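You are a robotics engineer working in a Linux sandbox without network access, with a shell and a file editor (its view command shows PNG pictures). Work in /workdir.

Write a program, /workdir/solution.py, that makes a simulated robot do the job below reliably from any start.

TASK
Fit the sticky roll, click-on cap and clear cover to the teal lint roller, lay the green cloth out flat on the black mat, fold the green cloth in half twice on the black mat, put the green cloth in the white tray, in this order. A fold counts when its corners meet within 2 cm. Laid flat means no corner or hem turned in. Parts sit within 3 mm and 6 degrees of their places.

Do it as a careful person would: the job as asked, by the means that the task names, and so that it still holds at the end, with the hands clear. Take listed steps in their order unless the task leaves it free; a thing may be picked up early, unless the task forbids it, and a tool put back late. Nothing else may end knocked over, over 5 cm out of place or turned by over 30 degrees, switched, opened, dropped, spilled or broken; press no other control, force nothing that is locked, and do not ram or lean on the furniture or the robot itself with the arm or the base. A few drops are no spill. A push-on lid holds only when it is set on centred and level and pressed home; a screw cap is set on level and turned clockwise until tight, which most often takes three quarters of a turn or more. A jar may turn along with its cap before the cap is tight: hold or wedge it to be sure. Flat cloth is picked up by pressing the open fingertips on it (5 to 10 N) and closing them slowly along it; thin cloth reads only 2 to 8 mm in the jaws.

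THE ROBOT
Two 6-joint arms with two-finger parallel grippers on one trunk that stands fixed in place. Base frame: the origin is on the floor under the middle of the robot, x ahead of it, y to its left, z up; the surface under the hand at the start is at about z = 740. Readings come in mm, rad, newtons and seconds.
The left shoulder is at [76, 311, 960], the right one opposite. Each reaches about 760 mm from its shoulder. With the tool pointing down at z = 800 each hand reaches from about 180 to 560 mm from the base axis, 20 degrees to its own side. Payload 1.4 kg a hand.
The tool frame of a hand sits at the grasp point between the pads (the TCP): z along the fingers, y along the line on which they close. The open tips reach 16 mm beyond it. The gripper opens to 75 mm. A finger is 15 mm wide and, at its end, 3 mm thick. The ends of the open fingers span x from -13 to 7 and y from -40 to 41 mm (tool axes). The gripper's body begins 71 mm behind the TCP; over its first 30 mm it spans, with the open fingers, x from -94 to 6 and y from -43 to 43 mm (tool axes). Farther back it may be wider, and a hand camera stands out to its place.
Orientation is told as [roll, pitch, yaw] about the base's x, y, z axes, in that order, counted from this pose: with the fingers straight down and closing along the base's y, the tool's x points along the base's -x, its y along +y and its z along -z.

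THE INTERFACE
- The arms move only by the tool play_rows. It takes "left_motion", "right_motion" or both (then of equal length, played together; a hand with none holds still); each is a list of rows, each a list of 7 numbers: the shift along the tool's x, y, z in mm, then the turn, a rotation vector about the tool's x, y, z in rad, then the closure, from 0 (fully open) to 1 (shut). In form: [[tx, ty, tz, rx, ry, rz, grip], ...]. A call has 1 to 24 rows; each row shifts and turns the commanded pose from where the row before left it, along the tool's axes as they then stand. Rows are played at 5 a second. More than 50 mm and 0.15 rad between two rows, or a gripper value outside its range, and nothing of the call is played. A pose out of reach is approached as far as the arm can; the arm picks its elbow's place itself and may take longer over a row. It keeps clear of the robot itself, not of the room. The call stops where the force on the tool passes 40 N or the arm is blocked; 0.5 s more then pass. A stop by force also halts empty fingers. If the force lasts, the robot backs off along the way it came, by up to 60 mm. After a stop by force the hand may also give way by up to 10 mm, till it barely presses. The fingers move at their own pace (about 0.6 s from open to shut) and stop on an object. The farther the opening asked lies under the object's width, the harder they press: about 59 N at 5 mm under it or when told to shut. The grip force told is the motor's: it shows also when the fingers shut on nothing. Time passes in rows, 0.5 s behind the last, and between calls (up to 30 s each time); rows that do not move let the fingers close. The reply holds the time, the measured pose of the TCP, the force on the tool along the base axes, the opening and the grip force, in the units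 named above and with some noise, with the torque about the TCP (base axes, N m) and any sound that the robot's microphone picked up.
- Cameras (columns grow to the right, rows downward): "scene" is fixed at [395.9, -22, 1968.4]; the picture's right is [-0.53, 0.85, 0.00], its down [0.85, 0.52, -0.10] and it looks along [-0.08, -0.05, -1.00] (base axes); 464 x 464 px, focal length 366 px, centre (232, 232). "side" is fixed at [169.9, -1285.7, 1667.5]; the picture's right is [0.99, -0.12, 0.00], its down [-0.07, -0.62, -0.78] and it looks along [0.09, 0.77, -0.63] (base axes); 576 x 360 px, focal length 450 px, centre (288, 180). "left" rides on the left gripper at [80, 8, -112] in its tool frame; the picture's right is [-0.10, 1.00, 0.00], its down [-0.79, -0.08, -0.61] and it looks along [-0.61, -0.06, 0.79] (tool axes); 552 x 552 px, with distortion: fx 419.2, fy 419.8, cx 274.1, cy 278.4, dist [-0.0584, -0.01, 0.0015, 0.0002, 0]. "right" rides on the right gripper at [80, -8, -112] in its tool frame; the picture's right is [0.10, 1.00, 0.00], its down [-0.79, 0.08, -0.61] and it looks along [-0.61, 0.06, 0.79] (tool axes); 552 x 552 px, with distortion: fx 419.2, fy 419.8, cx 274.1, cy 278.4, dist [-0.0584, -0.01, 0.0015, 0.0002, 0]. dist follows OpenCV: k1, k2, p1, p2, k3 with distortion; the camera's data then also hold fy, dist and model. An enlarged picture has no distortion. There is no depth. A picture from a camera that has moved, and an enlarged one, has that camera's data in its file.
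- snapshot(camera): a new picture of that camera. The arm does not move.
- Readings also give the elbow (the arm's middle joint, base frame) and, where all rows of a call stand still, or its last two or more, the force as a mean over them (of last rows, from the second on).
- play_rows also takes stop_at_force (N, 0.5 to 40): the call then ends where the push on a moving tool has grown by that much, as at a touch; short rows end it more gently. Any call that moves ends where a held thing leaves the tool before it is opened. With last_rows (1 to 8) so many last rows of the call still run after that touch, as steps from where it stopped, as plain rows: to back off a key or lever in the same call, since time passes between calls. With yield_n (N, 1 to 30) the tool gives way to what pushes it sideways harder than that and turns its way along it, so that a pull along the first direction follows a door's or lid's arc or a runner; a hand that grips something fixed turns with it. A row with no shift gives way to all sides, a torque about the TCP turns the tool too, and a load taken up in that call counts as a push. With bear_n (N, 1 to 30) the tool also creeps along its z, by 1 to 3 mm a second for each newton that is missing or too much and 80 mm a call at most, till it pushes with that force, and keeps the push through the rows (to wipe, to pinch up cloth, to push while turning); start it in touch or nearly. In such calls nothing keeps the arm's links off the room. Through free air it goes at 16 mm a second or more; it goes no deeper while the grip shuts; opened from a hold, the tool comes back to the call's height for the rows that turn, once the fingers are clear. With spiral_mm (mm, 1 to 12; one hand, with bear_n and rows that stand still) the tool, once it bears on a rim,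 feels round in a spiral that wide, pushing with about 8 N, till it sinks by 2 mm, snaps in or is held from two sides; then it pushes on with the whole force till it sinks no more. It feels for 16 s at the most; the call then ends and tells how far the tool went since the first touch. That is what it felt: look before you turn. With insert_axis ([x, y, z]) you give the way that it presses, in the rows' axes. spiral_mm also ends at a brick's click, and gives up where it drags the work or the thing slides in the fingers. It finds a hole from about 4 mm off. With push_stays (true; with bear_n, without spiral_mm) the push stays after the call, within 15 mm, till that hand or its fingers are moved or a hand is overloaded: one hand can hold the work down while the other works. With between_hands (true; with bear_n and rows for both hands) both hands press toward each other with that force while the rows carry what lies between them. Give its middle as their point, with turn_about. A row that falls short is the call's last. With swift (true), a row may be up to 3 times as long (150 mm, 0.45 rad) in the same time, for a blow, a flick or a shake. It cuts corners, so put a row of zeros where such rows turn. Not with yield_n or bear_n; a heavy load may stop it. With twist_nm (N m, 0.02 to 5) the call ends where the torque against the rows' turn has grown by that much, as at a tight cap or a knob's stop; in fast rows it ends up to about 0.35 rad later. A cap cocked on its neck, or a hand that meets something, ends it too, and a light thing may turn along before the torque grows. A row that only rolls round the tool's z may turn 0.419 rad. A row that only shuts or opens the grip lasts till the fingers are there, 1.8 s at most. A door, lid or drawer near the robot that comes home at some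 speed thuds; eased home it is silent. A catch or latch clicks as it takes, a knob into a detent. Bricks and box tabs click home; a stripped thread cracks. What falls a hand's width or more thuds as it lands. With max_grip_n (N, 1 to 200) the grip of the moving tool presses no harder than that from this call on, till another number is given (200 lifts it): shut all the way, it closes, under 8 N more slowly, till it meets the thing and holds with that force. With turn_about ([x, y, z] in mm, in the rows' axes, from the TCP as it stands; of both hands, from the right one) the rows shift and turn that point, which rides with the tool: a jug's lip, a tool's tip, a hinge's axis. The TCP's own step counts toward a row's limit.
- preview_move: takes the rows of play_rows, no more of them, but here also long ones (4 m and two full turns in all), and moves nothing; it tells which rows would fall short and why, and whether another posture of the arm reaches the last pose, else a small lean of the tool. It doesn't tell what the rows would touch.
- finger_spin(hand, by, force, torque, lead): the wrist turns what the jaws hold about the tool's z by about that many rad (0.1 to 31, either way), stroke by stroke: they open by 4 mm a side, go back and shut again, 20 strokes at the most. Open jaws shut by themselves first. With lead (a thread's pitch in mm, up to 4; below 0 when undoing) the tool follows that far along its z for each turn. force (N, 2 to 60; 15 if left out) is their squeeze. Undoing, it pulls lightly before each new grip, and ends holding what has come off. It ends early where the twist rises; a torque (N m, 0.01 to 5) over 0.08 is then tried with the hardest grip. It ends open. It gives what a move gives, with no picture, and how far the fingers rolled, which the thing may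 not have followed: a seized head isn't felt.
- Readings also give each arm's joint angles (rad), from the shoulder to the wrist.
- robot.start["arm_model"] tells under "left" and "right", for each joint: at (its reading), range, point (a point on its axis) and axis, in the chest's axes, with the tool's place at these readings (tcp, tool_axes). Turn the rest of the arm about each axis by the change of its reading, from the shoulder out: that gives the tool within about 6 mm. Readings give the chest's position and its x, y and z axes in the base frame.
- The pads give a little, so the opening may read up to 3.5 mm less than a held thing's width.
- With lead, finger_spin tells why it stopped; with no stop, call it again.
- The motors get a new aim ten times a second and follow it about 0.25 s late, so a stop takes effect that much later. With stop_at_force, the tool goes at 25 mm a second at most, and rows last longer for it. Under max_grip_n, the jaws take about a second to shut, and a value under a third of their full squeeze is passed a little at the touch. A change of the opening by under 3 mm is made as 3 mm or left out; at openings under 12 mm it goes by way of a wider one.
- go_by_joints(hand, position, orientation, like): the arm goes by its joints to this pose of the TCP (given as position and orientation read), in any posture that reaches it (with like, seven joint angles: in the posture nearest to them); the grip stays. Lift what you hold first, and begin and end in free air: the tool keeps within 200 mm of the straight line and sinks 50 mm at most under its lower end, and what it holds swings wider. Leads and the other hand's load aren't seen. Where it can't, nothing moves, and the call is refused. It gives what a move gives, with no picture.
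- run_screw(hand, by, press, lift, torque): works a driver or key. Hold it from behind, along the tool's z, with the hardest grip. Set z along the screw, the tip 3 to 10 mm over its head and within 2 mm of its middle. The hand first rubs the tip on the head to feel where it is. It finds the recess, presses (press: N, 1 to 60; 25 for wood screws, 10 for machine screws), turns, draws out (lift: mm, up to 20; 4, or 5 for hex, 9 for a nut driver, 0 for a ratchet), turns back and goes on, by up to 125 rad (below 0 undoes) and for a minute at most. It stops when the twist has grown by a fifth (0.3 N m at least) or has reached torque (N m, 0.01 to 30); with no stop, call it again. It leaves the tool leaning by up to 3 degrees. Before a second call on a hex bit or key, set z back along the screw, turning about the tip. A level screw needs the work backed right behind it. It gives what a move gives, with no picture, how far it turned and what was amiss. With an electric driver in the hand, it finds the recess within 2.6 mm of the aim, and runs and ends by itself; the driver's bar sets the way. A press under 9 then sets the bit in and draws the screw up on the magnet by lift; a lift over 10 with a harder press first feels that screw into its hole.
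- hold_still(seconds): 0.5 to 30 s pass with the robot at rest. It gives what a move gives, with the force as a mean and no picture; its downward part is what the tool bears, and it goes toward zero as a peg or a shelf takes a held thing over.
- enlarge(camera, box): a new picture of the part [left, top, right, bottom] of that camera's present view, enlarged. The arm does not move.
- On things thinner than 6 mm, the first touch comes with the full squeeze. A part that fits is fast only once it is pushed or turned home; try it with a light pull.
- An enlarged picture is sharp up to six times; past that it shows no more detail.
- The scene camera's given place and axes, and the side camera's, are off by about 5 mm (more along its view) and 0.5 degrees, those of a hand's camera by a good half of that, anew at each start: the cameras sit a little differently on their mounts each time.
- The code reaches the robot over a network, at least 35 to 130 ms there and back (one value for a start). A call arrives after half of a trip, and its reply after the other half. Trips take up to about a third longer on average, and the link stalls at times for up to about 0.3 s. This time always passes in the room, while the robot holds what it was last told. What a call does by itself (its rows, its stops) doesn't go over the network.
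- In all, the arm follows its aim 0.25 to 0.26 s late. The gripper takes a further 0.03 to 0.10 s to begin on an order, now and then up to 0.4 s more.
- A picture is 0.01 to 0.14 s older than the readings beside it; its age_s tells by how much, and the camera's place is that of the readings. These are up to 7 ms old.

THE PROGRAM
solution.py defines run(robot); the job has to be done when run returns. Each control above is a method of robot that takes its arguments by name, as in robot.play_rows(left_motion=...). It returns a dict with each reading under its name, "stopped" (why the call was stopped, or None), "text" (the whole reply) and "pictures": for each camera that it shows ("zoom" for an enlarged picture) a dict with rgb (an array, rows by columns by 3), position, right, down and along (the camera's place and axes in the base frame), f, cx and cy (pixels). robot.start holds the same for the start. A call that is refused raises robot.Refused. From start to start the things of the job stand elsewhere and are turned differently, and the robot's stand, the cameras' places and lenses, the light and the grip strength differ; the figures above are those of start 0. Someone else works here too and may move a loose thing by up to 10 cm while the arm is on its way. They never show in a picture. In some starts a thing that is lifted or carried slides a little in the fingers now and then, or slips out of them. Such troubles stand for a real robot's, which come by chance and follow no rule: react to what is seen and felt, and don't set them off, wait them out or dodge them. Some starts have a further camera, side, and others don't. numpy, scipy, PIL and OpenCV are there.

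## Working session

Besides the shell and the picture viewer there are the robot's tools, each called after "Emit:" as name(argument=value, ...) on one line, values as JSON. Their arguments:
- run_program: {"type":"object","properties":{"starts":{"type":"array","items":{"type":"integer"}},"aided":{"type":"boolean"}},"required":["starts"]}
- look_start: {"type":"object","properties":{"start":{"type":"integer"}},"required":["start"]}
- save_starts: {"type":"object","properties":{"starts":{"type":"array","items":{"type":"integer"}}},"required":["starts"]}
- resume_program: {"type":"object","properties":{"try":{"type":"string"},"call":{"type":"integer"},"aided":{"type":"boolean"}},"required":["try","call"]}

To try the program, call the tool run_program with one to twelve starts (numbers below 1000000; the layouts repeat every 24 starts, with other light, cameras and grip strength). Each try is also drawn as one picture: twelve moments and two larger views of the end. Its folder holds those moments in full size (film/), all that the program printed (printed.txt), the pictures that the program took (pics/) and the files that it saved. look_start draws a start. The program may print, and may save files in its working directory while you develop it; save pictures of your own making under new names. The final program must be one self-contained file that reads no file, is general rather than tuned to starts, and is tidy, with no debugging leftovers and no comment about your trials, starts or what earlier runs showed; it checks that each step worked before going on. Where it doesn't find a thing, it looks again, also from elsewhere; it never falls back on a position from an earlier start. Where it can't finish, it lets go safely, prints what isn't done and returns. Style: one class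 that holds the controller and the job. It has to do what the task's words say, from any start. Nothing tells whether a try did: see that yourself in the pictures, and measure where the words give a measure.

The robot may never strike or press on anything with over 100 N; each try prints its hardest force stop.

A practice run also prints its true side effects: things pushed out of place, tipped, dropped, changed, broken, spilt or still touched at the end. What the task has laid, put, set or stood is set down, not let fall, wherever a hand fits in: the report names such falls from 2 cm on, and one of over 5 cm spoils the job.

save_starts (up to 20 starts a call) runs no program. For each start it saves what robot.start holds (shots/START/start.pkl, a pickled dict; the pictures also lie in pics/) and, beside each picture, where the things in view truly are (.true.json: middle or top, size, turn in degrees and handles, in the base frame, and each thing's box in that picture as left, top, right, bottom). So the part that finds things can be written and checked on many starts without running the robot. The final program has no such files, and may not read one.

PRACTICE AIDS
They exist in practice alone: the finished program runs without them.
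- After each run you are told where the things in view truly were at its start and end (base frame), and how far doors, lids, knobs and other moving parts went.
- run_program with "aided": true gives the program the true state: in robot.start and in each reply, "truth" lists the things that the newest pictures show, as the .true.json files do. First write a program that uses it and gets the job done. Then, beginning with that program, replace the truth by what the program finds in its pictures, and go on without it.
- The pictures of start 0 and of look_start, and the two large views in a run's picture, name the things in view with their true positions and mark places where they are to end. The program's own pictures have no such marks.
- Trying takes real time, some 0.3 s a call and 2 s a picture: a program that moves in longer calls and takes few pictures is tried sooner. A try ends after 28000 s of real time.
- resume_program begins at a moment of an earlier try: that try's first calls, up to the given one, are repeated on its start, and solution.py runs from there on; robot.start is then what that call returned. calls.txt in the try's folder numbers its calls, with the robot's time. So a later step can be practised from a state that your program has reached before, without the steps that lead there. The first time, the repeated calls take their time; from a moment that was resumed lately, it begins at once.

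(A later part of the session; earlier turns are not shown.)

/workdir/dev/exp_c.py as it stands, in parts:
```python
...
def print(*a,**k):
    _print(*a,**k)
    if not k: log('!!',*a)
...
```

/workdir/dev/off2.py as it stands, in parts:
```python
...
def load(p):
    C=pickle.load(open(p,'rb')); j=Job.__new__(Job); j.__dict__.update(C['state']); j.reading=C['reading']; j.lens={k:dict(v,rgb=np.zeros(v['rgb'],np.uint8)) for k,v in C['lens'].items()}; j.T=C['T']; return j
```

```bash
cd /workdir && cat dev/mk.sh; cat dev/dbg.py; cat dev/clk.py; cat dev/e12.py; cat dev/e1.py; ls dev | tr '\n' ' '
```

```text
#!/bin/bash
# mk.sh "parts" ckpts...
cd /workdir; p=$1; shift; cat dev/tr_asm.py dev/tr_cl.py $(for x in $p; do echo dev/$x.py; done) > dev/exp_c.py; ./build.sh dev/exp_c.py "$@"


# ---- development only
import pickle, time, traceback
np.set_printoptions(precision=1, suppress=True, linewidth=200)
class Spy:
    def __init__(s, robot): s.r=robot; s.start=robot.start; s.Refused=robot.Refused; s.n=0; s.truth=robot.start.get('truth'); s.T={t['name']:t for t in s.truth or []}
    def __getattr__(s, name):
        def call(**k):
            s.n+=1
            try: r=getattr(s.r,name)(**k)
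            except s.Refused as e: log(f'  #{s.n} {name} REFUSED',e); raise
            for t in r.get('truth') or []: s.T[t['name']]=t
            odd=[l for l in r['text'].split('\n') if not l.startswith(('stops so far','left_','right_','chest','time','taken','left joints allow','right joints allow')) and 'f, cx and cy' not in l]
            if odd: log(f'  #{s.n} {name} t={r.get("time")}:',' | '.join(odd)[:330])
            return r
        return call
def dump(name,x): pickle.dump(x,open(name+'.pkl','wb'))
def slim(v): return {k:x for k,x in v.items()}
def state(j): return {k:v for k,v in j.__dict__.items() if k not in ('robot','reading','lens','view')}
def true_obstacles(j):
    T=j.robot.T; o={}
    for n,r,top in [('teal lint roller',34,925),('sticky roll',24,840),('clear cover',28,860),('click-on cap',21,753),('green cloth',120,810)]:
        if n in T: o[n]=[(*T[n]['centre'][:2],r,top)]
    return o
def checkpoint(j,tag,**extra):
    lens={k:dict(v,rgb=v['rgb'].shape) for k,v in j.lens.items()}
    dump('ck_'+tag,dict(state=state(j),lens=lens,n=j.robot.n,T=j.robot.T,extra=extra,reading={k:v for k,v in j.reading.items() if k!='pictures'})); tag.startswith("see") or log("checkpoint",tag,"at call",j.robot.n)
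def restore(robot):
    import base64,zlib
    r=robot.start; key=min(RESUMES,key=lambda k: np.abs(np.subtract(k,[*r['left_position'],*r['right_position'],r['time']])).sum() if 'left_position' in r else abs(k[-1]-r['time'])); C=pickle.loads(zlib.decompress(base64.b64decode(RESUMES[key]))); j=Job.__new__(Job); j.__dict__.update(C['state']); j.robot=Spy(robot); j.robot.n=C['n']; j.robot.T={**C['T'],**j.robot.T}; j.reading=C['reading']
    j.lens={k:dict(v,rgb=np.zeros(v['rgb'],np.uint8)) for k,v in C['lens'].items()}; j.extra=C['extra']; j.stack=[]; [j.__dict__.setdefault(k,v) for k,v in dict(misses=dict(left=0,right=0),tray=None,view=None,tried=[],toppled=set(),setbacks=0).items()]; return j
def begin(robot):
    if RESUMES: return restore(robot)
    j=Job(Spy(robot)); j.prepare(); checkpoint(j,'cal'); return j
def mine(j,p):
    m=np.array(j.robot.T['black mat']['top']); return (np.array(p)-m)@turn(2,j.mat[2]).T+[j.mat[0],j.mat[1],740]
NAMES={'roller':'teal lint roller','roll':'sticky roll','cap':'click-on cap','cover':'clear cover','cloth':'green cloth'}
VIEWS=[]; T0=time.time(); LOG=open('log.txt','w')
def log(*a): print(*a,file=LOG,flush=True)
def trace(name,post=None):
    f=getattr(Job,name)
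    def g(self,*a,**k):
        self.stack=getattr(self,'stack',[])+[name]
        try: r=f(self,*a,**k)
        finally: self.stack=self.stack[:-1]
        if post: post(self,r,*a,**k)
        return r
    setattr(Job,name,g)
def keep(j,v,*a):
    if 'calibrate' in j.stack: return
    v['tag']=f"{j.robot.n} {'/'.join(j.stack[-2:])}"; VIEWS.append(dict(v,truth=dict(j.robot.T),held=j.held,hold=j.hold,fitted=list(j.fitted),poses=dict(j.poses),width=j.width('left')))
def say(j,*a): log(f"#{j.robot.n} t={j.reading['time']:.0f} r={time.time()-T0:.0f}",*a)
trace('look',keep); trace('calibrate')
def guarded(f):
    def run(robot):
        j=None
        try: j=begin(robot); f(j)
        except Exception: traceback.print_exc(limit=-3); log(traceback.format_exc())
        if j: dump('data',dict(state=state(j),v=VIEWS))
    return run

Job.force = lambda self, hand: np.array(self.reading.get(hand + "_mean force", self.reading[hand + "_force"]))
def tipof(j,h): return transform(j.pose(h),[[1.5,0,16]])[0]
def cl(j): t=j.robot.T['green cloth']; return f"{mine(j,t['own_corners']).round().astype(int).tolist()} "+str({k:v for k,v in t.items() if k not in ('name','centre','corners','own_corners')})
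def side(j,tag,box=[200,80,420,300]):
    if 'side' not in j.lens: return
    r=j.robot.enlarge(camera='side',box=box); VIEWS.append(dict(camera='side',rgb=r['pictures']['zoom']['rgb'],tag=f'{j.robot.n} {tag}')); say(j,tag,cl(j))
def hand_shot(j,h,tag): j.look(h,transform(j.pose(h),around([0,0],70,-740-20,-740+40))); VIEWS[-1]['tag']=f'{j.robot.n} {tag}'; say(j,tag,cl(j))
trace('see_cloth',lambda j,r: (VIEWS.pop(-2),say(j,'cloth area',round(area(r)),cl(j)),dump('data',dict(state=state(j),v=VIEWS))))
trace('pinch',lambda j,r,p,*a,**k: say(j,'pinched',[(h,j.width(h),tipof(j,h),j.force(h),np.degrees([direction(-j.pose(h)[:3,0]),np.arccos(-j.pose(h)[2,2])])) for h in p]))
def dense(way,n=4):
    way=np.array(way,float); return np.vstack([way[:1]]+[np.linspace(a,b,n+1)[1:] for a,b in zip(way,way[1:])])
def part(P,a,b,n=4): return {h:p[a*n+1:b*n+1] for h,p in P.items()}
def one_hand(j,o,i,inset=18):
    p=inside(o,i,inset); c=o.mean(0); x=max(j.mat[0]-70,400); y=max(j.mat[1]-170,-250)
    W=dense([[*p,742],[*p,770],[*c,900],[*c,1150],[x,y,1150],[x,y+110,1070],[x,y+400,765],[x,y+420,745]])
    yaws=bearing('left',p)+deg(np.arange(-90,91,15))
    cost,P=j.plan_carry({'left':W},np.linspace(0,1,len(W)),{'left':np.c_[yaws,yaws,np.abs(yaws-bearing('left',p))]})
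    VIEWS[-1]['marks']=[p]
    j.pinch(P); j.follow(part(P,0,4),220,4); side(j,'hang'); j.follow(part(P,4,7),180,4); j.release(P)
def turns_for(h,rot,flip):
    psi=-SIDE[h]*deg(np.array([90,75,60,45,105,120]+([] if flip else [30,15,0,-15,-30])))
    end=np.where(flip,np.sign(psi)*np.pi-psi,psi); cost=np.abs(np.abs(psi)-np.pi/2)*(1.5 if flip else .5)
    T=np.c_[psi-rot,end,cost]
    if flip: T=np.vstack([T,np.c_[psi-rot,(end+np.sign(psi)*np.pi/2)/2,cost*1.5]])
    return T
def two_hand(j,a,b,shift=0,opening=40):
    """a before b counterclockwise"""
    best=None
    for pl,pr,flip in ((a,b,False),(b,a,True)):
        d=np.linalg.norm(pl-pr); ang=direction(pl-pr); mid=(pl+pr)/2; yc=np.clip(0,j.mat[1]-72,j.mat[1]+72); xn=max(j.mat[0]-220+28,260); xb=xn+350
        rot=wrapped(np.pi/2-ang)
        if abs(rot)>deg(125): continue
        H=740+335
        W=dense([[*mid,742,0],[*mid,770,0],[(mid[0]+480)/2,(mid[1]+yc)/2,H,.6],[xb,yc,H,1],[xb-10,yc,H-40,1],[xb-70,yc,H-73,1],[xn+35,yc,757,1],[xn,yc,745,1]])
        off=d/2*np.c_[np.cos(ang+W[:,3]*rot),np.sin(ang+W[:,3]*rot),0*W[:,3]]
        tips={'left':W[:,:3]+off,'right':W[:,:3]-off}; t0=time.process_time()
        r=j.plan_carry(tips,W[:,3],{h:turns_for(h,rot,flip) for h in HANDS})
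        log('  option',pl,pr,np.degrees(rot),flip,r and r[0],time.process_time()-t0)
        if r and (best is None or r[0]+.3*abs(rot)<best[0]): best=r[0]+.3*abs(rot),r[1]
    if best is None: return False
    P=best[1]; VIEWS[-1]['marks']=[a,b]
    j.pinch(P,opening); j.follow(part(P,0,3),190,5); side(j,'hang2'); say(j,[(j.width(h),j.force(h)) for h in HANDS]); j.follow(part(P,3,7),170,4); say(j,[tipof(j,h) for h in P]); hand_shot(j,'right','down'); j.release(P,opening); say(j,'released'); return True
def proposals(o,d=14):
    q=squareness(o); idx=sharp_points(o,deg(50)); out=[]
    for i in idx:
        for sense in (1,-1):
            L=straight_run(o,i,sense); e=(i+sense*L)%len(o); near=[k for k in idx if np.linalg.norm(o[k]-o[e])<15 and q[k]>.4 and 295<L<330]
            if near:
                if sense==1: out.append((q[i]*q[near[0]]+.5,L,inside(o,i,d),inside(o,near[0],d)))
            elif L>135: out.append((q[i]*min(L,300)/300,L,*[inside(o,i,d),inside(o,i+sense*(min(L,280)-36),d)][::sense]))
    return sorted(out,key=lambda x:-x[0])
def box(o):
    c=cv2.boxPoints(cv2.minAreaRect(o.astype(np.float32))); c=c[np.argsort(c[:,0])]; n,f=c[:2],c[2:]
    return n[np.argsort(-n[:,1])],f[np.argsort(-f[:,1])]   # near(left,right), far(left,right)
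def snap(o,c): return np.array([np.argmax(o@unit(p-c.mean(0))) for p in c])
def fold1(j,o,d=14,zrel=750,back=0,opening=40):
    c=np.vstack(box(o)); ix=snap(o,c); ni,fi=ix[:2],ix[2:]; tips={}
    for k,h in enumerate(HANDS):
        a,b=inside(o,fi[k],d),inside(o,ni[k],d); b=b+unit(a-b)*back; L=np.linalg.norm(a-b)
        tips[h]=dense([[*a,742],[*a,760],[*(a+(b-a)*.3),742+.33*L],[*(a+(b-a)*.55),742+.38*L],[*(a+(b-a)*.85),742+.2*L],[*b,zrel]])
    rot=wrapped(np.pi/2-direction(c[2]-c[3])); r=j.plan_carry(tips,np.linspace(0,1,21),{h:turns_for(h,rot,True)-[0,rot,0] for h in HANDS}); P=r[1]
    VIEWS[-1]['marks']=[t[i] for t in tips.values() for i in (0,-1)]
    j.pinch(P,opening); side_at(j,'pinched',[430,-130,780],70)
    for k0,k1 in ((0,2),(2,3),(3,4)): j.follow(part(P,k0,k1),120,3); side_at(j,'f%d'%k1,[430,-130,780],70)
    for h in HANDS: j.look(h)
    j.follow(part(P,4,5),120,3); say(j,[(tipof(j,h),tips[h][-1]) for h in P]); hand_shot(j,'left','folded'); j.release(P,opening)
def side_at(j,tag,p,half=45):
    L=j.lens['side']; u=project(dict(pose=camera_pose(L),f=L['f'],centre=np.array([L['cx'],L['cy']])),np.array(p,float)); side(j,tag,[int(u[0]-half*1.6),int(u[1]-half),int(u[0]+half*1.6),int(u[1]+half)])
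def fold2(j,o,d=14,back=34,opening=40,frac=.45,slope=.1,zrel=756,h='right'):
    c=np.vstack(box(o)); c=o[snap(o,c)]  # nl nr fl fr
    a=c[0]+(c[2]-c[0])*frac; b=c[1]+(c[3]-c[1])*frac; u=unit(b-a); a=a+u*d; b=b-u*back; L=np.linalg.norm(a-b)
    W=dense([[*a,744],[*a,762],[*(a+(b-a)*.3),742+.36*L],[*(a+(b-a)*.55),742+.42*L],[*(a+(b-a)*.85),742+.24*L],[*b,zrel]])
    y=wrapped(direction(u)+np.pi/2); P=j.plan_carry({h:W},np.linspace(0,1,len(W)),{h:np.array([[y,y,0]])})[1]
    VIEWS[-1]['marks']=[a,b]
    j.pinch(P,opening,-u*slope); j.look(h); say(j,cl(j))
    j.follow(part(P,0,2),120,3); side_at(j,'g2',[370,-130,780],60); j.follow(part(P,2,4),120,3); j.look(h); say(j,cl(j))
    j.follow(part(P,4,5),120,3); say(j,tipof(j,h),W[-1]); side_at(j,'g5',[370,-180,760],45); j.release(P,opening)
def stow(j,o,opening=55,gap=6,slope=.3,frac=.4,force=8):
    h='right'; c=np.vstack(box(o)); c=o[snap(o,c)]; u=unit(c[0]+c[2]-c[1]-c[3]); e0=c[1]+(c[3]-c[1])*frac
    near=o[np.abs(cross(u,o-e0))<9]; e0=e0+u*((near-e0)@u).min()
    a=e0+u*(opening/2-gap); T=j.mat[:2]+[-90,-380]; D=np.linalg.norm(c[0]-c[1])-15; u2=np.array([0,1.]); T=T+[(a-c.mean(0))[0],0]; e=T-u2*35
    W=dense([[*a,746],[*a,765],[*(a+u*D*.6),740+D+50],[*(T+u2*85),740+D+50],[*(T+u2*85),744+D],[*(T+u2*40),744+D-30],[*(e+u2*8),780],[*e,760]])
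    y=wrapped(direction(u)-np.pi/2); P=j.plan_carry({h:W},np.linspace(0,1,len(W)),{h:np.array([[y,0,0]])})[1]
    VIEWS[-1]['marks']=[a]
    j.pinch(P,opening,-u*slope,force); j.look(h); say(j,cl(j))
    j.follow(part(P,0,2),150,4); j.look(h); say(j,cl(j)); j.follow(part(P,2,3),150,4); side_at(j,'t3',[*T,840],70); j.follow(part(P,3,7),120,3); side_at(j,'t7',[*T,780],60); j.release(P,opening)
@guarded
def run(j):
    if not RESUMES: j.assemble(); checkpoint(j,'asm')
    for k in range(5):
        c=j.spread()
        try: j.stow(j.second_fold(*j.first_fold(c,20.0),60.0),60.0)
        except SETBACKS as s: print('Trying again:',str(s)[:60])
        save_data(j)
    j.park()
@guarded
def run(j):
    j.assemble(); checkpoint(j,'asm'); j.tidy_cloth(); j.park()
acts.py bak1 bak2 bak3 bak4 brief.sh cache cal1.py cal2.py cal3.py cal4.py cal5.py cal6.npy cal6.py cal7.py chro.py cks cl_view.py clk.py clkit.py const.py dbg.py det.pkl det.py det2.py det3.py dry.py e1.py e10.py e11.py e12.py e13.py e14.py e15.py e16.py e17.py e2.py e3.py e4.py e5.py e6.py e7.py e8.py e9.py ed.py exp_a.py exp_asm1.py exp_c.py exp_cal.py exp_cal2.py exp_cl1.py exp_cl2.py exp_data.py exp_id.py exp_trim.py exp_zone.py f1.py fallen.py fdata.py feat.py final_v1.py final_v2.py final_v3.py fing.py fit1.py folds.py foldset.py foldview.py gaps.py hem.py hem2.py hv.py hv2.py hv3.py hv4.py hv5.py id.py kin.py ksim.py lag.py last.py layers.py m0.png m1.png m_f2.py m_s3.py m_st.py mk.sh mkset.py mont.py mp.py o1.py o2.py off.py off2.py old_e_cloth.py ov.py pol.py res.sh sd.py seq.py set.pkl st.py st2.py st3.py stow.py sv.py t.png t1.png tile.py tq.py tr.py tr_asm.py tr_cl.py tt.py u.py undef.py v.py vr.sh wall.py x.py 
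```

```bash
cd /workdir && cat dev/tr_cl.py; cat dev/mp.py; ls runs/102_start332 runs/102_start332/pics | head -30; ls runs/102_start332/pics | wc -l; sed -n 330,400p runs/102_start332/calls.txt | cut -c1-200
```

```text
def tipof(j,h): return fingertips(j.pose(h))
def ori(j,h): P=j.pose(h); return np.degrees([direction(-P[:3,0]),np.arccos(-P[2,2])]).round().astype(int).tolist()
def ii(x): return np.round(x).astype(int).tolist()
def cl(j):
    t=j.robot.T.get('green cloth')
    return '' if t is None or 'black mat' not in j.robot.T else f"{ii(mine(j,t['own_corners']))} open {t['lies_open']} top {t['top_z']:.0f}"
def side(j,tag,p,half=60):
    if 'side' not in j.lens: return
    L=j.lens['side']; u=project(dict(pose=camera_pose(L),f=L['f'],centre=np.array([L['cx'],L['cy']])),np.array(p,float))
    u=np.clip(u,[half*1.6,half],[576-half*1.6,360-half]); r=j.robot.enlarge(camera='side',box=[int(u[0]-half*1.6),int(u[1]-half),int(u[0]+half*1.6),int(u[1]+half)]); VIEWS.append(dict(camera='side',rgb=r['pictures']['zoom']['rgb'],tag=f'{j.robot.n} {tag}'))
def save_data(j): dump('data',dict(state=state(j),v=VIEWS))
def seen(j,o):
    VIEWS.pop(-2); c,m=quadrangle(o,j.view); say(j,f'SEE A={area(o)/1e3:.1f} sides {ii(side_lengths(c))} stray {m:.1f}',cl(j)); save_data(j)
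    checkpoint(j,'see%d'%j.robot.n)
def pinched(j,r,p,*a,**k):
    say(j,' pinch',j.stack[-1:],[(h[0],j.width(h),ii(tipof(j,h)),ori(j,h)) for h in p],cl(j))
    ([{}]+[v for v in VIEWS if v["camera"]=="scene"])[-1].setdefault('marks',[]).extend(fingertips(j.pose_at(h,q[0])) for h,q in p.items())
trace('see_cloth',seen); trace('pinch',pinched)
trace('carry',lambda j,r,p,a,b,s: say(j,'  carry',b,[(j.width(h),ii(tipof(j,h))) for h in p],cl(j)) if 'spread' not in j.stack or b in (7,11) else 0)
trace('see_lower_half')
trace('release',lambda j,r,*a: say(j,' released',cl(j)))
trace('see_tray',lambda j,r: say(j,'tray',j.tray[:2]-j.mat[:2],np.degrees(j.tray[2])))
trace('land',lambda j,r,p,t: say(j,' targets',{h:ii(x) for h,x in t.items()}))

for n in ('draw_out','lay_out'): trace(n)
trace('spread',lambda j,r: (say(j,'FLAT',ii(r)),checkpoint(j,'flat',c=r)))
trace('first_fold',lambda j,r,*a: (say(j,'FOLD1',ii(side_lengths(r[0])),'lags',ii(r[1])),checkpoint(j,'f1',c=r)))
trace('second_fold',lambda j,r,*a: (say(j,'FOLD2',ii(side_lengths(r))),checkpoint(j,'f2',c=r)))
trace('stow',lambda j,r,*a: say(j,'STOWED'))
def glimpse(j,tag):
    j.robot.enlarge(camera='scene',box=[0,0,464,464]); say(j,'   '+tag,cl(j))
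trace('smooth_out',lambda j,r,*a: say(j,' smoothed',cl(j))); trace('pat',lambda j,r,*a: say(j,' patted',cl(j)))
GAPS=[]; _pdist=pdist
def pdist(x): GAPS.append((_pdist(x).max(),ii(x))); return _pdist(x)
_sf=Job.see_folded
def see_folded(j,*a):
    GAPS.clear()
    try: return _sf(j,*a)
    finally: GAPS and log('   gaps',np.array([g[0] for g in GAPS]),[g[1] for g in GAPS])
Job.see_folded=see_folded; trace('see_folded',lambda j,r,*a: VIEWS[-1].update(folded=(r,a,list(j.stack))))
_sg=Job.set_grips
def set_grips(j,hands,widths,**k):
    if j.stack[-2:-1]==['pinch'] and widths==[0.0]: j.before={h:(ii(tipof(j,h)),ii(j.force(h))) for h in hands}
    _sg(j,hands,widths,**k)
    if j.stack[-2:-1]==['pinch'] and widths==[0.0] and not all(j.holds_cloth(h) for h in hands): say(j,' MISS',j.stack[-3],[(h,j.width(h),j.misses[h],j.before[h],ii(tipof(j,h)),ori(j,h)) for h in hands],cl(j))
Job.set_grips=set_grips

trace('set_grips',lambda j,r,*a,**k: say(j,'   opened',cl(j)) if j.stack[-1:]==['smooth_out'] else 0)
import sys,glob,cv2,numpy as np
fs=sum([sorted(glob.glob(f'/workdir/runs/{p}/pics/*zoom.png')) for p in sys.argv[1:]],[])
ims=[cv2.resize(cv2.imread(f),(480,480)) for f in fs]
while len(ims)%4: ims.append(np.zeros_like(ims[0]))
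cv2.imwrite('/workdir/dev/t.png',np.vstack([np.hstack(ims[i:i+4]) for i in range(0,len(ims),4)]))
runs/102_start332:
calls.txt
film
film.png
pics
printed.txt
solution.py

runs/102_start332/pics:
000_left.json
000_left.png
000_right.json
000_right.png
000_scene.json
000_scene.png
000_side.json
000_side.png
005_zoom.json
005_zoom.png
006_zoom.json
006_zoom.png
007_zoom.json
007_zoom.png
010_zoom.json
010_zoom.png
012_zoom.json
012_zoom.png
015_zoom.json
015_zoom.png
017_zoom.json
558
330 512.4 s play_rows
331 513.8 s play_rows
332 514.9 s play_rows
333 516.7 s play_rows
334 520.9 s play_rows
335 520.9 s enlarge
336 521.0 s enlarge
337 523.2 s play_rows
338 524.0 s play_rows
339 524.7 s play_rows
340 525.5 s play_rows
341 536.1 s play_rows
342 537.8 s play_rows
343 538.8 s play_rows
344 540.4 s play_rows
345 543.5 s play_rows
346 546.7 s play_rows
347 546.8 s enlarge
348 546.9 s enlarge
349 548.0 s play_rows
350 551.2 s play_rows
351 554.3 s play_rows
352 555.7 s play_rows
353 557.1 s play_rows
354 558.0 s play_rows
355 560.4 s play_rows
356 564.3 s play_rows
357 564.4 s enlarge
358 566.4 s play_rows
359 567.3 s play_rows
360 568.8 s play_rows
361 570.9 s play_rows
362 571.9 s play_rows
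363 573.4 s play_rows
364 574.4 s play_rows
365 576.9 s play_rows
366 578.2 s play_rows
367 579.6 s play_rows
368 580.5 s play_rows
369 582.1 s play_rows
370 586.7 s play_rows
371 586.7 s enlarge
372 587.1 s enlarge
373 587.3 s enlarge
374 587.5 s enlarge
375 588.5 s play_rows
376 591.9 s play_rows
377 595.0 s play_rows
378 596.5 s play_rows
379 597.8 s play_rows
380 598.8 s play_rows
381 600.6 s play_rows
382 605.1 s play_rows
383 609.9 s play_rows
384 611.3 s play_rows
385 612.8 s play_rows
386 616.8 s play_rows
387 616.9 s enlarge
388 617.0 s enlarge
389 618.4 s play_rows
390 621.8 s play_rows
391 625.0 s play_rows
392 626.3 s play_rows
393 627.7 s play_rows
394 628.7 s play_rows
395 630.6 s play_rows
396 636.1 s play_rows
397 640.9 s play_rows
398 641.8 s play_rows
399 643.4 s play_rows
400 647.4 s play_rows
```

```bash
cd /workdir && cat src/b_shape.py
```

```text
# ---------------------------------------------------------------- the cloth's outline

def cloth_outline(view, low, high, step=1.5):
    """The outline of the cloth on the table, counterclockwise with a point each mm, or None."""
    plan = plan_image(view, low, high, TABLE + 2.0, step)
    core = tinted(plan, view["cast"], "cloth")
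    if core.sum() * step ** 2 < 2000.0:
        return None
    balanced = cv2.GaussianBlur(plan.astype(np.float32), (0, 0), 0.7) / np.exp(np.insert(view["cast"], 1, 0.0))
    green = balanced[..., 1] - balanced[..., [0, 2]].max(axis=2)
    patch = blobs(ndimage.binary_dilation(core, iterations=3) & (green > 0.4 * np.median(green[core])), 1)[0]
    contour = cv2.findContours(patch.astype(np.uint8), cv2.RETR_EXTERNAL, cv2.CHAIN_APPROX_NONE)[0][0][:, 0, ::-1]
    points = ndimage.gaussian_filter1d(low + step * contour, 1.5, axis=0, mode="wrap")
    points = np.vstack([points, points[0]])[::1 if area(points) > 0 else -1]
    way = np.append(0.0, np.cumsum(np.linalg.norm(np.diff(points, axis=0), axis=1)))
    return np.column_stack([np.interp(np.arange(way[-1]), way, column) for column in points.T])


def cross(a, b):
    return a[..., 0] * b[..., 1] - a[..., 1] * b[..., 0]


def area(outline):
    return cross(outline, np.roll(outline, -1, axis=0)).sum() / 2


def direction(vectors):
    return np.arctan2(vectors[..., 1], vectors[..., 0])


def wrapped(angles):
    return (angles + np.pi) % (2 * np.pi) - np.pi


def bends(outline, near, far):
    """By how much the outline turns left at each point, judged by the stretches before and after it."""
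    before = np.roll(outline, near, axis=0) - np.roll(outline, far, axis=0)
    after = np.roll(outline, -far, axis=0) - np.roll(outline, -near, axis=0)
    return wrapped(direction(after) - direction(before))


def sharp_points(outline, least):
    """Indices of the points at which the outline turns left sharply, by at least so much."""
    bend = bends(outline, 0, 12)
    return np.flatnonzero((bend == ndimage.maximum_filter1d(bend, 25, mode="wrap")) & (bend > least))


def straight_run(outline, index, sense):
    """How far the outline goes on from a corner, forward (1) or backward (-1), till it bends off."""
    points = outline[(index + sense * np.arange(430)) % len(outline)]
    headings = direction(points[12:] - points[:-12])
    for length in range(20, 400):
        if (abs(wrapped(headings[length] - headings[length - 14])) > deg(25)
                or abs(wrapped(headings[length] - direction(points[40] - points[4]))) > deg(35)):
            return length + 4
    return 400


def squareness(outline):
    """How much each point of the outline looks like a corner of the cloth lying flat, from 0 to 1."""
    close, wide = bends(outline, 3, 15) - deg(88), bends(outline, 4, 45) - deg(90)
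    return np.exp(-(close / deg(25)) ** 2 - (wide / deg(30)) ** 2)


def inside(outline, index, depth):
    """The point that lies so far inside the outline at a corner or on an edge."""
    before, here, after = outline[(index + np.array([-35, 0, 35])) % len(outline)]
    tangents = unit([here - before, after - here])
    normals = tangents[:, ::-1] * [-1, 1]
    return here + depth * normals.sum(axis=0) / max(1.0 + normals[0] @ normals[1], 0.6)


def edge_grips(outline):
    """Pairs of points on straight stretches that begin at a square corner, as (merit, first, second).

    The points go counterclockwise. Two corners that lie a side of the cloth apart have a merit over 1.
    """
    square, sharp, grips = squareness(outline), sharp_points(outline, deg(45)), []
    for first, second in itertools.permutations(sharp, 2):
        chord = np.linalg.norm(outline[second] - outline[first])
        if abs(chord - CLOTH_SIDE) < 22.0 and (second - first) % len(outline) < 1.06 * chord:
            merit = 2.0 * np.sqrt(square[first] * square[second]) * np.exp(-((chord - CLOTH_SIDE) / 25.0) ** 2)
            grips.append((merit, inside(outline, first, INSET), inside(outline, second, INSET)))
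    for corner, sense in itertools.product(sharp, (1, -1)):
        straight = straight_run(outline, corner, sense)
        for run in np.unique(np.minimum(straight, [215, 280])) if straight > 135 else ():
            points = [inside(outline, corner, INSET), inside(outline, corner + sense * (run - 36), INSET)]
            grips.append((square[corner] * run / 320, *points[::sense]))
    return grips


def parallax(view, points, height):
    """The way from where points appear on the table to where they are, if they lie so high over it."""
    eye = view["pose"][:3, 3]
    return (eye[:2] - points) * height / (eye[2] - TABLE)


def quadrangle(outline, view, heights=(0.0, 0.0, 0.0, 0.0)):
    """The corners (near left, near right, far right, far left) of four straight sides fitted to an outline.

    `heights` tells how high over the table the near, right, far and left side are seen.
    Also returns by how much the outline strays from the sides or misses a corner.
    """
    box = cv2.boxPoints(cv2.minAreaRect(outline.astype(np.float32))).astype(float)
    box = box[np.argsort((direction(box - box.mean(axis=0)) - np.pi / 2) % (2 * np.pi))]
    ends = [np.argmax(outline @ (corner - box.mean(axis=0))) for corner in box]
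    middles, normals, lowered, stray = [], [], [], 0.0
    for start, end, height in zip(ends, np.roll(ends, -1), heights):
        side = outline[(start + np.arange((end - start) % len(outline) + 1)) % len(outline)]
        side = side + parallax(view, side, height)
        inner = side[len(side) // 20:len(side) - len(side) // 20]
        middles.append(inner.mean(axis=0))
        normals.append(np.linalg.eigh((inner - middles[-1]).T @ (inner - middles[-1]))[1][:, 0])
        stray = max(stray, np.abs((inner - middles[-1]) @ normals[-1]).max())
        lowered.append(side)
    offsets, lowered = np.sum(np.multiply(middles, normals), axis=1), np.vstack(lowered)
    corners = np.array([np.linalg.lstsq([normals[i - 1], normals[i]], offsets[[i - 1, i]], rcond=None)[0]
                        for i in range(4)])
    return corners, max(stray, np.linalg.norm(lowered[:, None] - corners, axis=2).min(axis=0).max())


def side_lengths(corners):
    return np.linalg.norm(np.roll(corners, -1, axis=0) - corners, axis=1)


def cloth_axes(corners):
    """The ways ahead and to the left along the sides of a quadrangle."""
    return unit([corners[2] + corners[3] - corners[0] - corners[1], corners[0] + corners[3] - corners[1] - corners[2]])


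def farthest(outline, near, way):
    """The point of an outline that lies farthest along a way, and not far aside of a place."""
    return outline[np.argmax(outline @ way - 0.2 * np.abs(cross(way, outline - near)))]


def right_edge(outline):
    """Slope and place of the right edge of an outline given from its near right corner, which may be out of sight."""
    lengths = np.arange(30.0, 131.0, 2.0)
    edge = np.array([outline[np.abs(outline[:, 0] - length) < 1.0, 1].min() for length in lengths])
    return np.polyfit(lengths, edge, 1)[0], edge[:15].mean()


def find_tray(view, low, high, step, shine):
    """Place and turn (x, y, yaw) of the tray, or None: a square of edges along a thin bright rim.

    `shine` is the weight of the rim, which shows well only in an enlarged picture.
    """
    plan = plan_image(view, low, high, TABLE + TRAY_RIM, step)
    field, grey = edge_field(plan, 1.5), np.log(plan.astype(np.float32).mean(axis=2) + 12.0)
    bright = np.tanh((cv2.GaussianBlur(grey, (0, 0), 1.0 / step) - cv2.medianBlur(grey, 5)) / 0.04)
    bare = ~ndimage.binary_dilation(tinted(plan, view["cast"], "cloth"), iterations=3)
    grid, best = np.moveaxis(np.mgrid[-144:145:step, -144:145:step], 0, -1), (0.45 - 0.35 * shine, None)
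    for yaw in deg(np.arange(-44, 46, 2)):
        scores = []
        for facing in yaw + np.arange(4) * np.pi / 2:
            across, along = np.moveaxis(grid @ turn(2, facing)[:2, :2], -1, 0)
            rim = np.exp(-((across - TRAY_SIDE / 2) / (1.25 * step)) ** 2) * (np.abs(along) < 0.42 * TRAY_SIDE)
            signs = bare * (shine * bright + (1.0 - shine) * field @ [-np.cos(2 * facing), np.sin(2 * facing)])
            template = np.float32(rim / rim.sum())
            scores.append(cv2.filter2D(np.float32(signs), -1, template, borderType=cv2.BORDER_CONSTANT))
        score = (np.mean(scores, axis=0) + np.min(scores, axis=0)) / 2
        if score.max() > best[0]:
            best = score.max(), np.append(low + step * np.array(np.unravel_index(score.argmax(), score.shape)), yaw)
    return best[1]


def fold_arc(start, end, rise, last_height):
    """The way of the fingertips that turn a half of the cloth over from one point to another."""
    shares = np.array([0.0, 0.0, 0.3, 0.55, 0.85, 1.0])
    heights = np.array([0.0, 0.0, 0.33, 0.38, 0.2, 0.0]) * rise * np.linalg.norm(end - start)
    heights += TABLE + np.array([2.0, 20.0, 2.0, 2.0, 2.0, last_height])
    return np.column_stack([start + np.outer(shares, end - start), heights, shares])


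def tip_pose(tips, rotation):
    """The tool with the middle between its fingertips at a point."""
    return make_pose(tips - rotation @ [1.5, 0.0, TIP], rotation)


def fingertips(pose):
    return transform(pose, [[1.5, 0.0, TIP]])[..., 0, :]


def hem_depth(view, outline, corner, along, inward):
    """How far inward of a corner the top layer ends: its hem is the innermost sharp line, or else the outline."""
    lengths, depths, slopes = np.arange(12.0, 42.0), np.arange(-14.0, 70.0, 0.5), np.linspace(-0.45, 0.45, 19)
    local = (outline - corner) @ np.array([along, inward]).T
    border = np.array([local[np.abs(local[:, 0] - length) < 1.0, 1].min(initial=40.0) for length in lengths])
    across = np.maximum(depths[:, None] + slopes[:, None, None] * (lengths - lengths[0]), border + 3.5)
    points = corner + lengths[:, None] * along + across[..., None] * inward
    profiles = sample(brightness(view, 0.0), project(view, on_table(points) + 2.0 * UP), 0.0).mean(axis=2)
    fine, broad = (ndimage.gaussian_filter1d(profiles, width, order=1) for width in (1.3, 5.0))
    lines = np.abs(fine - broad).max(axis=0)
    peaks = (lines == ndimage.maximum_filter1d(lines, 13)) & (lines > 3.0 * np.median(lines[depths > 20.0]))
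    return (depths[peaks][-1] if peaks.any() else border[0]) + parallax(view, corner, 5.0) @ inward


def layer_corners(view, outline, corner, ways):
    """Where layers are seen to end at a corner of the folded cloth, measured along the two ways of its sides."""
    near = outline[np.argsort(np.linalg.norm(outline - corner, axis=1))[:90]]
    steps = near[np.argmin(near @ (ways + 0.45 * ways[::-1]).T, axis=0)]
    top = [hem_depth(view, outline, corner, along, inward) for inward, along in (ways, ways[::-1])]
    return np.vstack([(steps - corner) @ ways.T, top])
```

```bash
cd /workdir && cat > dev/sheet.py <<'EOF'
import sys,glob,cv2,json,numpy as np,os
run=sys.argv[1]; a,b=int(sys.argv[2]),int(sys.argv[3]); S=int(sys.argv[4]) if len(sys.argv)>4 else 200; W=1600//S
ims=[]
for f in sorted(glob.glob(f'/workdir/runs/{run}/pics/*zoom.png'),key=lambda f:int(os.path.basename(f).split('_')[0])):
    n=int(os.path.basename(f).split('_')[0]); J=json.load(open(f[:-3]+'json'))
    if not a<=n<=b: continue
    pos=J.get('position',[0,0,0])
    im=cv2.imread(f)
    if pos[2]>1800 and J['f']/im.shape[1]<1.2: continue
    im=cv2.resize(im,(S,S),interpolation=cv2.INTER_AREA); cv2.putText(im,str(n),(2,14),0,.5,(0,255,255),1); ims.append(im)
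while len(ims)%W: ims.append(np.zeros_like(ims[0]))
cv2.imwrite('/workdir/dev/t.png',np.vstack([np.hstack(ims[i:i+W]) for i in range(0,len(ims),W)])); print(len(ims))
EOF
cat runs/102_start332/pics/335_zoom.json; python3 dev/sheet.py 102_start332 230 900
```

```text
56cat: runs/102_start332/pics/335_zoom.json: No such file or directory
```

View /workdir/dev/t.png

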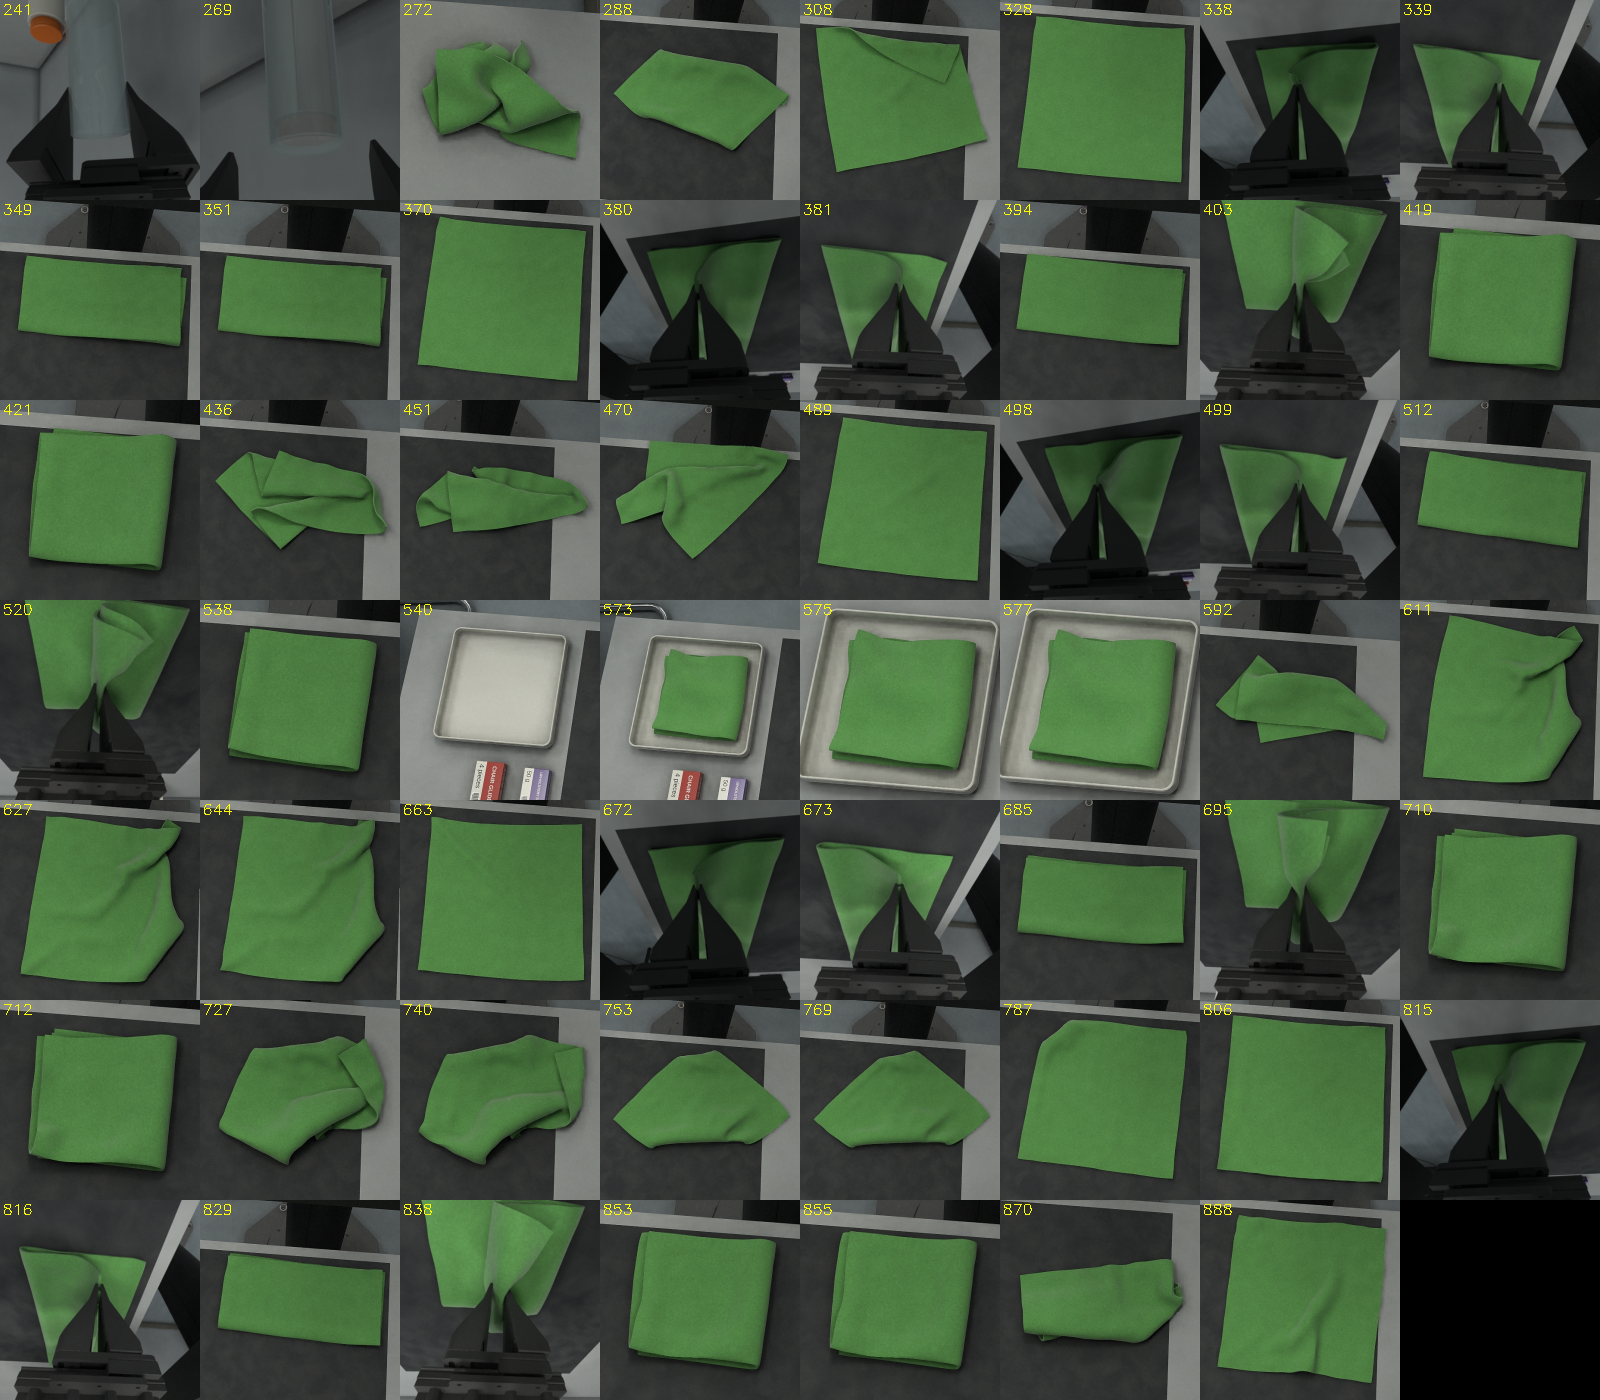

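```bash
cd /workdir && grep -n "def look" -A42 src/c_ctrl.py; grep -n "cast" src/*.py | head -20; ls runs/102_start332/pics | sed -n 100,110p; cat runs/102_start332/pics/419_zoom.json; sed -n 1,60p src/c_ctrl.py
```

```text
304:    def look(self, camera, points=None):
305-        """A new picture without distortion, enlarged to the given points if there are any."""
306-        view = self.plain_view(camera)
307-        size = np.array(view["rgb"].shape[1::-1])
308-        corner, side = np.zeros(2), size
309-        if points is not None:
310-            pixels = np.clip(project(view, points), 0, size)
311-            side = np.clip(np.ptp(pixels, axis=0).max(), size / 6, size)
312-            corner = np.clip((pixels.min(axis=0) + pixels.max(axis=0) - side) / 2, 0, size - side)
313-        box = [int(value) for value in np.append(corner, corner + side)]
314-        picture = self.robot.enlarge(camera=camera, box=box)["pictures"]["zoom"]
315-        view.update(rgb=picture["rgb"], f=picture["f"], centre=np.array([picture["cx"], picture["cy"]]))
316-        if camera in HANDS:
317-            read = inverse(camera, camera_pose(picture) @ np.linalg.inv(self.given_mount[camera]))
318-            view["joints"] = self.link_joints(camera, read)
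319-        view = self.placed(view)
320-        view["mask"] = self.covered(view)
321-        return view
322-
323-    def covered(self, view):
324-        """The pixels in which the robot may hide the table."""
325-        mask = np.zeros(view["rgb"].shape[:2], np.uint8)
326-        for hand in HANDS:
327-            if hand == view["camera"]:
328-                mask |= gripper_mask(view, self.width(hand))
329-                continue
330-            centres, radii = self.spheres(hand, self.true_joints(hand), load=NO_LOAD)
331-            depths = (centres - view["pose"][:3, 3]) @ view["pose"][:3, 2]
332-            for pixel, radius, depth in zip(project(view, centres), radii, depths):
333-                if depth > 60.0:
334-                    cv2.circle(mask, tuple(pixel.astype(int).tolist()), int(view["f"] * (radius + 8) / depth), 1, -1)
335-        return mask
336-
337-    # ------------------------------------------------------------ calibration
338-
339-    def find_mat(self, view):
340-        """Place and turn (x, y, yaw) of the large dark rectangle on the table, or None."""
341-        low, step = np.array([150.0, -750.0]), 3.0
342-        grey = cv2.GaussianBlur(plan_image(view, low, (950, 750), TABLE, step).max(axis=2), (5, 5), 0)
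343-        best = None
344-        for level in np.percentile(grey[grey > 0], np.arange(10, 55, 5)):
345-            dark = cv2.morphologyEx(((grey > 0) & (grey < level)).astype(np.uint8), cv2.MORPH_OPEN, np.ones((9, 9)))
346-            for patch in blobs(dark, 0.6 * MAT_SIZE.prod() / step ** 2):
src/a_head.py:97:    pose = np.zeros(np.broadcast_shapes(position.shape[:-1], rotation.shape[:-2]) + (4, 4))
src/a_head.py:181:    places = [np.broadcast_to(arm_base(hand), joints.shape[:-1] + (3,))]
src/a_head.py:297:    grid = np.stack(np.broadcast_arrays(xs[:, None], ys[None, :], z), axis=-1)
src/b_parts.py:223:def tinted(image, cast, name):
src/b_parts.py:225:    return np.linalg.norm(chroma(image) - cast - TINTS[name][:2], axis=2) < TINTS[name][2]
src/b_parts.py:228:def likeness(image, cast, name):
src/b_parts.py:231:    return np.clip((chroma(image) - cast) @ tint / (tint @ tint), 0.0, 1.0) * tinted(image, cast, name)
src/b_parts.py:251:    like = np.float32(np.max([likeness(plan, view["cast"], part) for part, _ in group], axis=0))
src/b_parts.py:267:    like = likeness(plan_image(view, low, high, TABLE + 20.0, step), view["cast"], name)
src/b_shape.py:8:    core = tinted(plan, view["cast"], "cloth")
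src/b_shape.py:11:    balanced = cv2.GaussianBlur(plan.astype(np.float32), (0, 0), 0.7) / np.exp(np.insert(view["cast"], 1, 0.0))
src/b_shape.py:153:    bare = ~ndimage.binary_dilation(tinted(plan, view["cast"], "cloth"), iterations=3)
src/c_ctrl.py:19:        self.cast = {camera: np.median(chroma(lens["rgb"]), axis=(0, 1)) for camera, lens in self.lens.items()}
src/c_ctrl.py:72:            closure = np.append(self.grip[hand], np.broadcast_to((grips or {}).get(hand, self.grip[hand]), len(cuts)))
src/c_ctrl.py:299:                    given=camera_pose(lens), cast=self.cast[camera])
src/d_roller.py:462:        patches = blobs(tinted(plan, view["cast"], "cloth"), 100)
1068_zoom.png
1069_zoom.json
1069_zoom.png
1079_zoom.json
1079_zoom.png
1080_zoom.json
1080_zoom.png
1093_zoom.json
1093_zoom.png
1094_zoom.json
1094_zoom.png
{"position": [693.5, -62.9, 1849.7], "right": [-0.0846, 0.9964, 0.0], "down": [0.959, 0.0814, -0.2715], "along": [-0.2706, -0.023, -0.9624], "f": 2318.0, "cx": 275.0, "cy": 309.3, "age_s": 0.107}class Job:
    """Drives the two arms, and does the job with them."""

    def __init__(self, robot):
        self.robot = robot
        self.reading = robot.start
        self.random = np.random.default_rng(0)
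        self.lens = robot.start["pictures"]
        self.given_mount = {hand: np.linalg.inv(self.read_pose(hand)) @ camera_pose(self.lens[hand])
                            for hand in HANDS}
        self.joint_error = {hand: np.zeros(6) for hand in HANDS}
        self.base = {hand: np.eye(4) for hand in HANDS}
        self.camera_error = {camera: np.zeros(6) for camera in self.lens}
        self.aim = {hand: self.read_joints(hand) for hand in HANDS}
        self.goal = dict(self.aim)
        self.heading = {hand: np.zeros(6) for hand in HANDS}
        self.grip = {hand: 0.0 for hand in HANDS}
        self.load = {hand: NO_LOAD for hand in HANDS}
        self.cast = {camera: np.median(chroma(lens["rgb"]), axis=(0, 1)) for camera, lens in self.lens.items()}
        self.mat = None
        self.obstacles = {}
        self.poses = {}
        self.fitted, self.toppled = [], set()
        self.held, self.hold = None, None
        self.setbacks = 0  # the more there were, the more the ways to hold a part are varied
        self.tray = None
        self.view, self.outline = None, None  # the last picture of the cloth, and what it showed
        self.tried = []  # where it was last held
        self.misses = {hand: 0 for hand in HANDS}  # pinches in a row that came up empty

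    # ------------------------------------------------------------ readings

    def read_pose(self, hand):
        rotation = Rotation.from_euler("xyz", self.reading[hand + "_orientation"]).as_matrix()
        return make_pose(self.reading[hand + "_position"], rotation @ TOOL_DOWN)

    def read_joints(self, hand):
        return inverse(hand, self.read_pose(hand))

    def link_joints(self, hand, read):
        """Joint angles behind the gears, which sag and trail the motors' last movement."""
        return read + sag(hand, read) - MOTOR_PLAY * np.tanh((self.aim[hand] - read) / deg(0.1))

    def true_joints(self, hand):
        return self.link_joints(hand, self.read_joints(hand)) + self.joint_error[hand]

    def pose_at(self, hand, joints):
        return self.base[hand] @ forward(hand, joints)

    def joints_for(self, hand, poses):
        return inverse(hand, np.linalg.inv(self.base[hand]) @ poses)

    def pose(self, hand):
        return self.pose_at(hand, self.true_joints(hand))

    def goal_pose(self, hand):
        return self.pose_at(hand, self.goal[hand])

    def width(self, hand):
        return self.reading[hand + "_gripper_width"]
```

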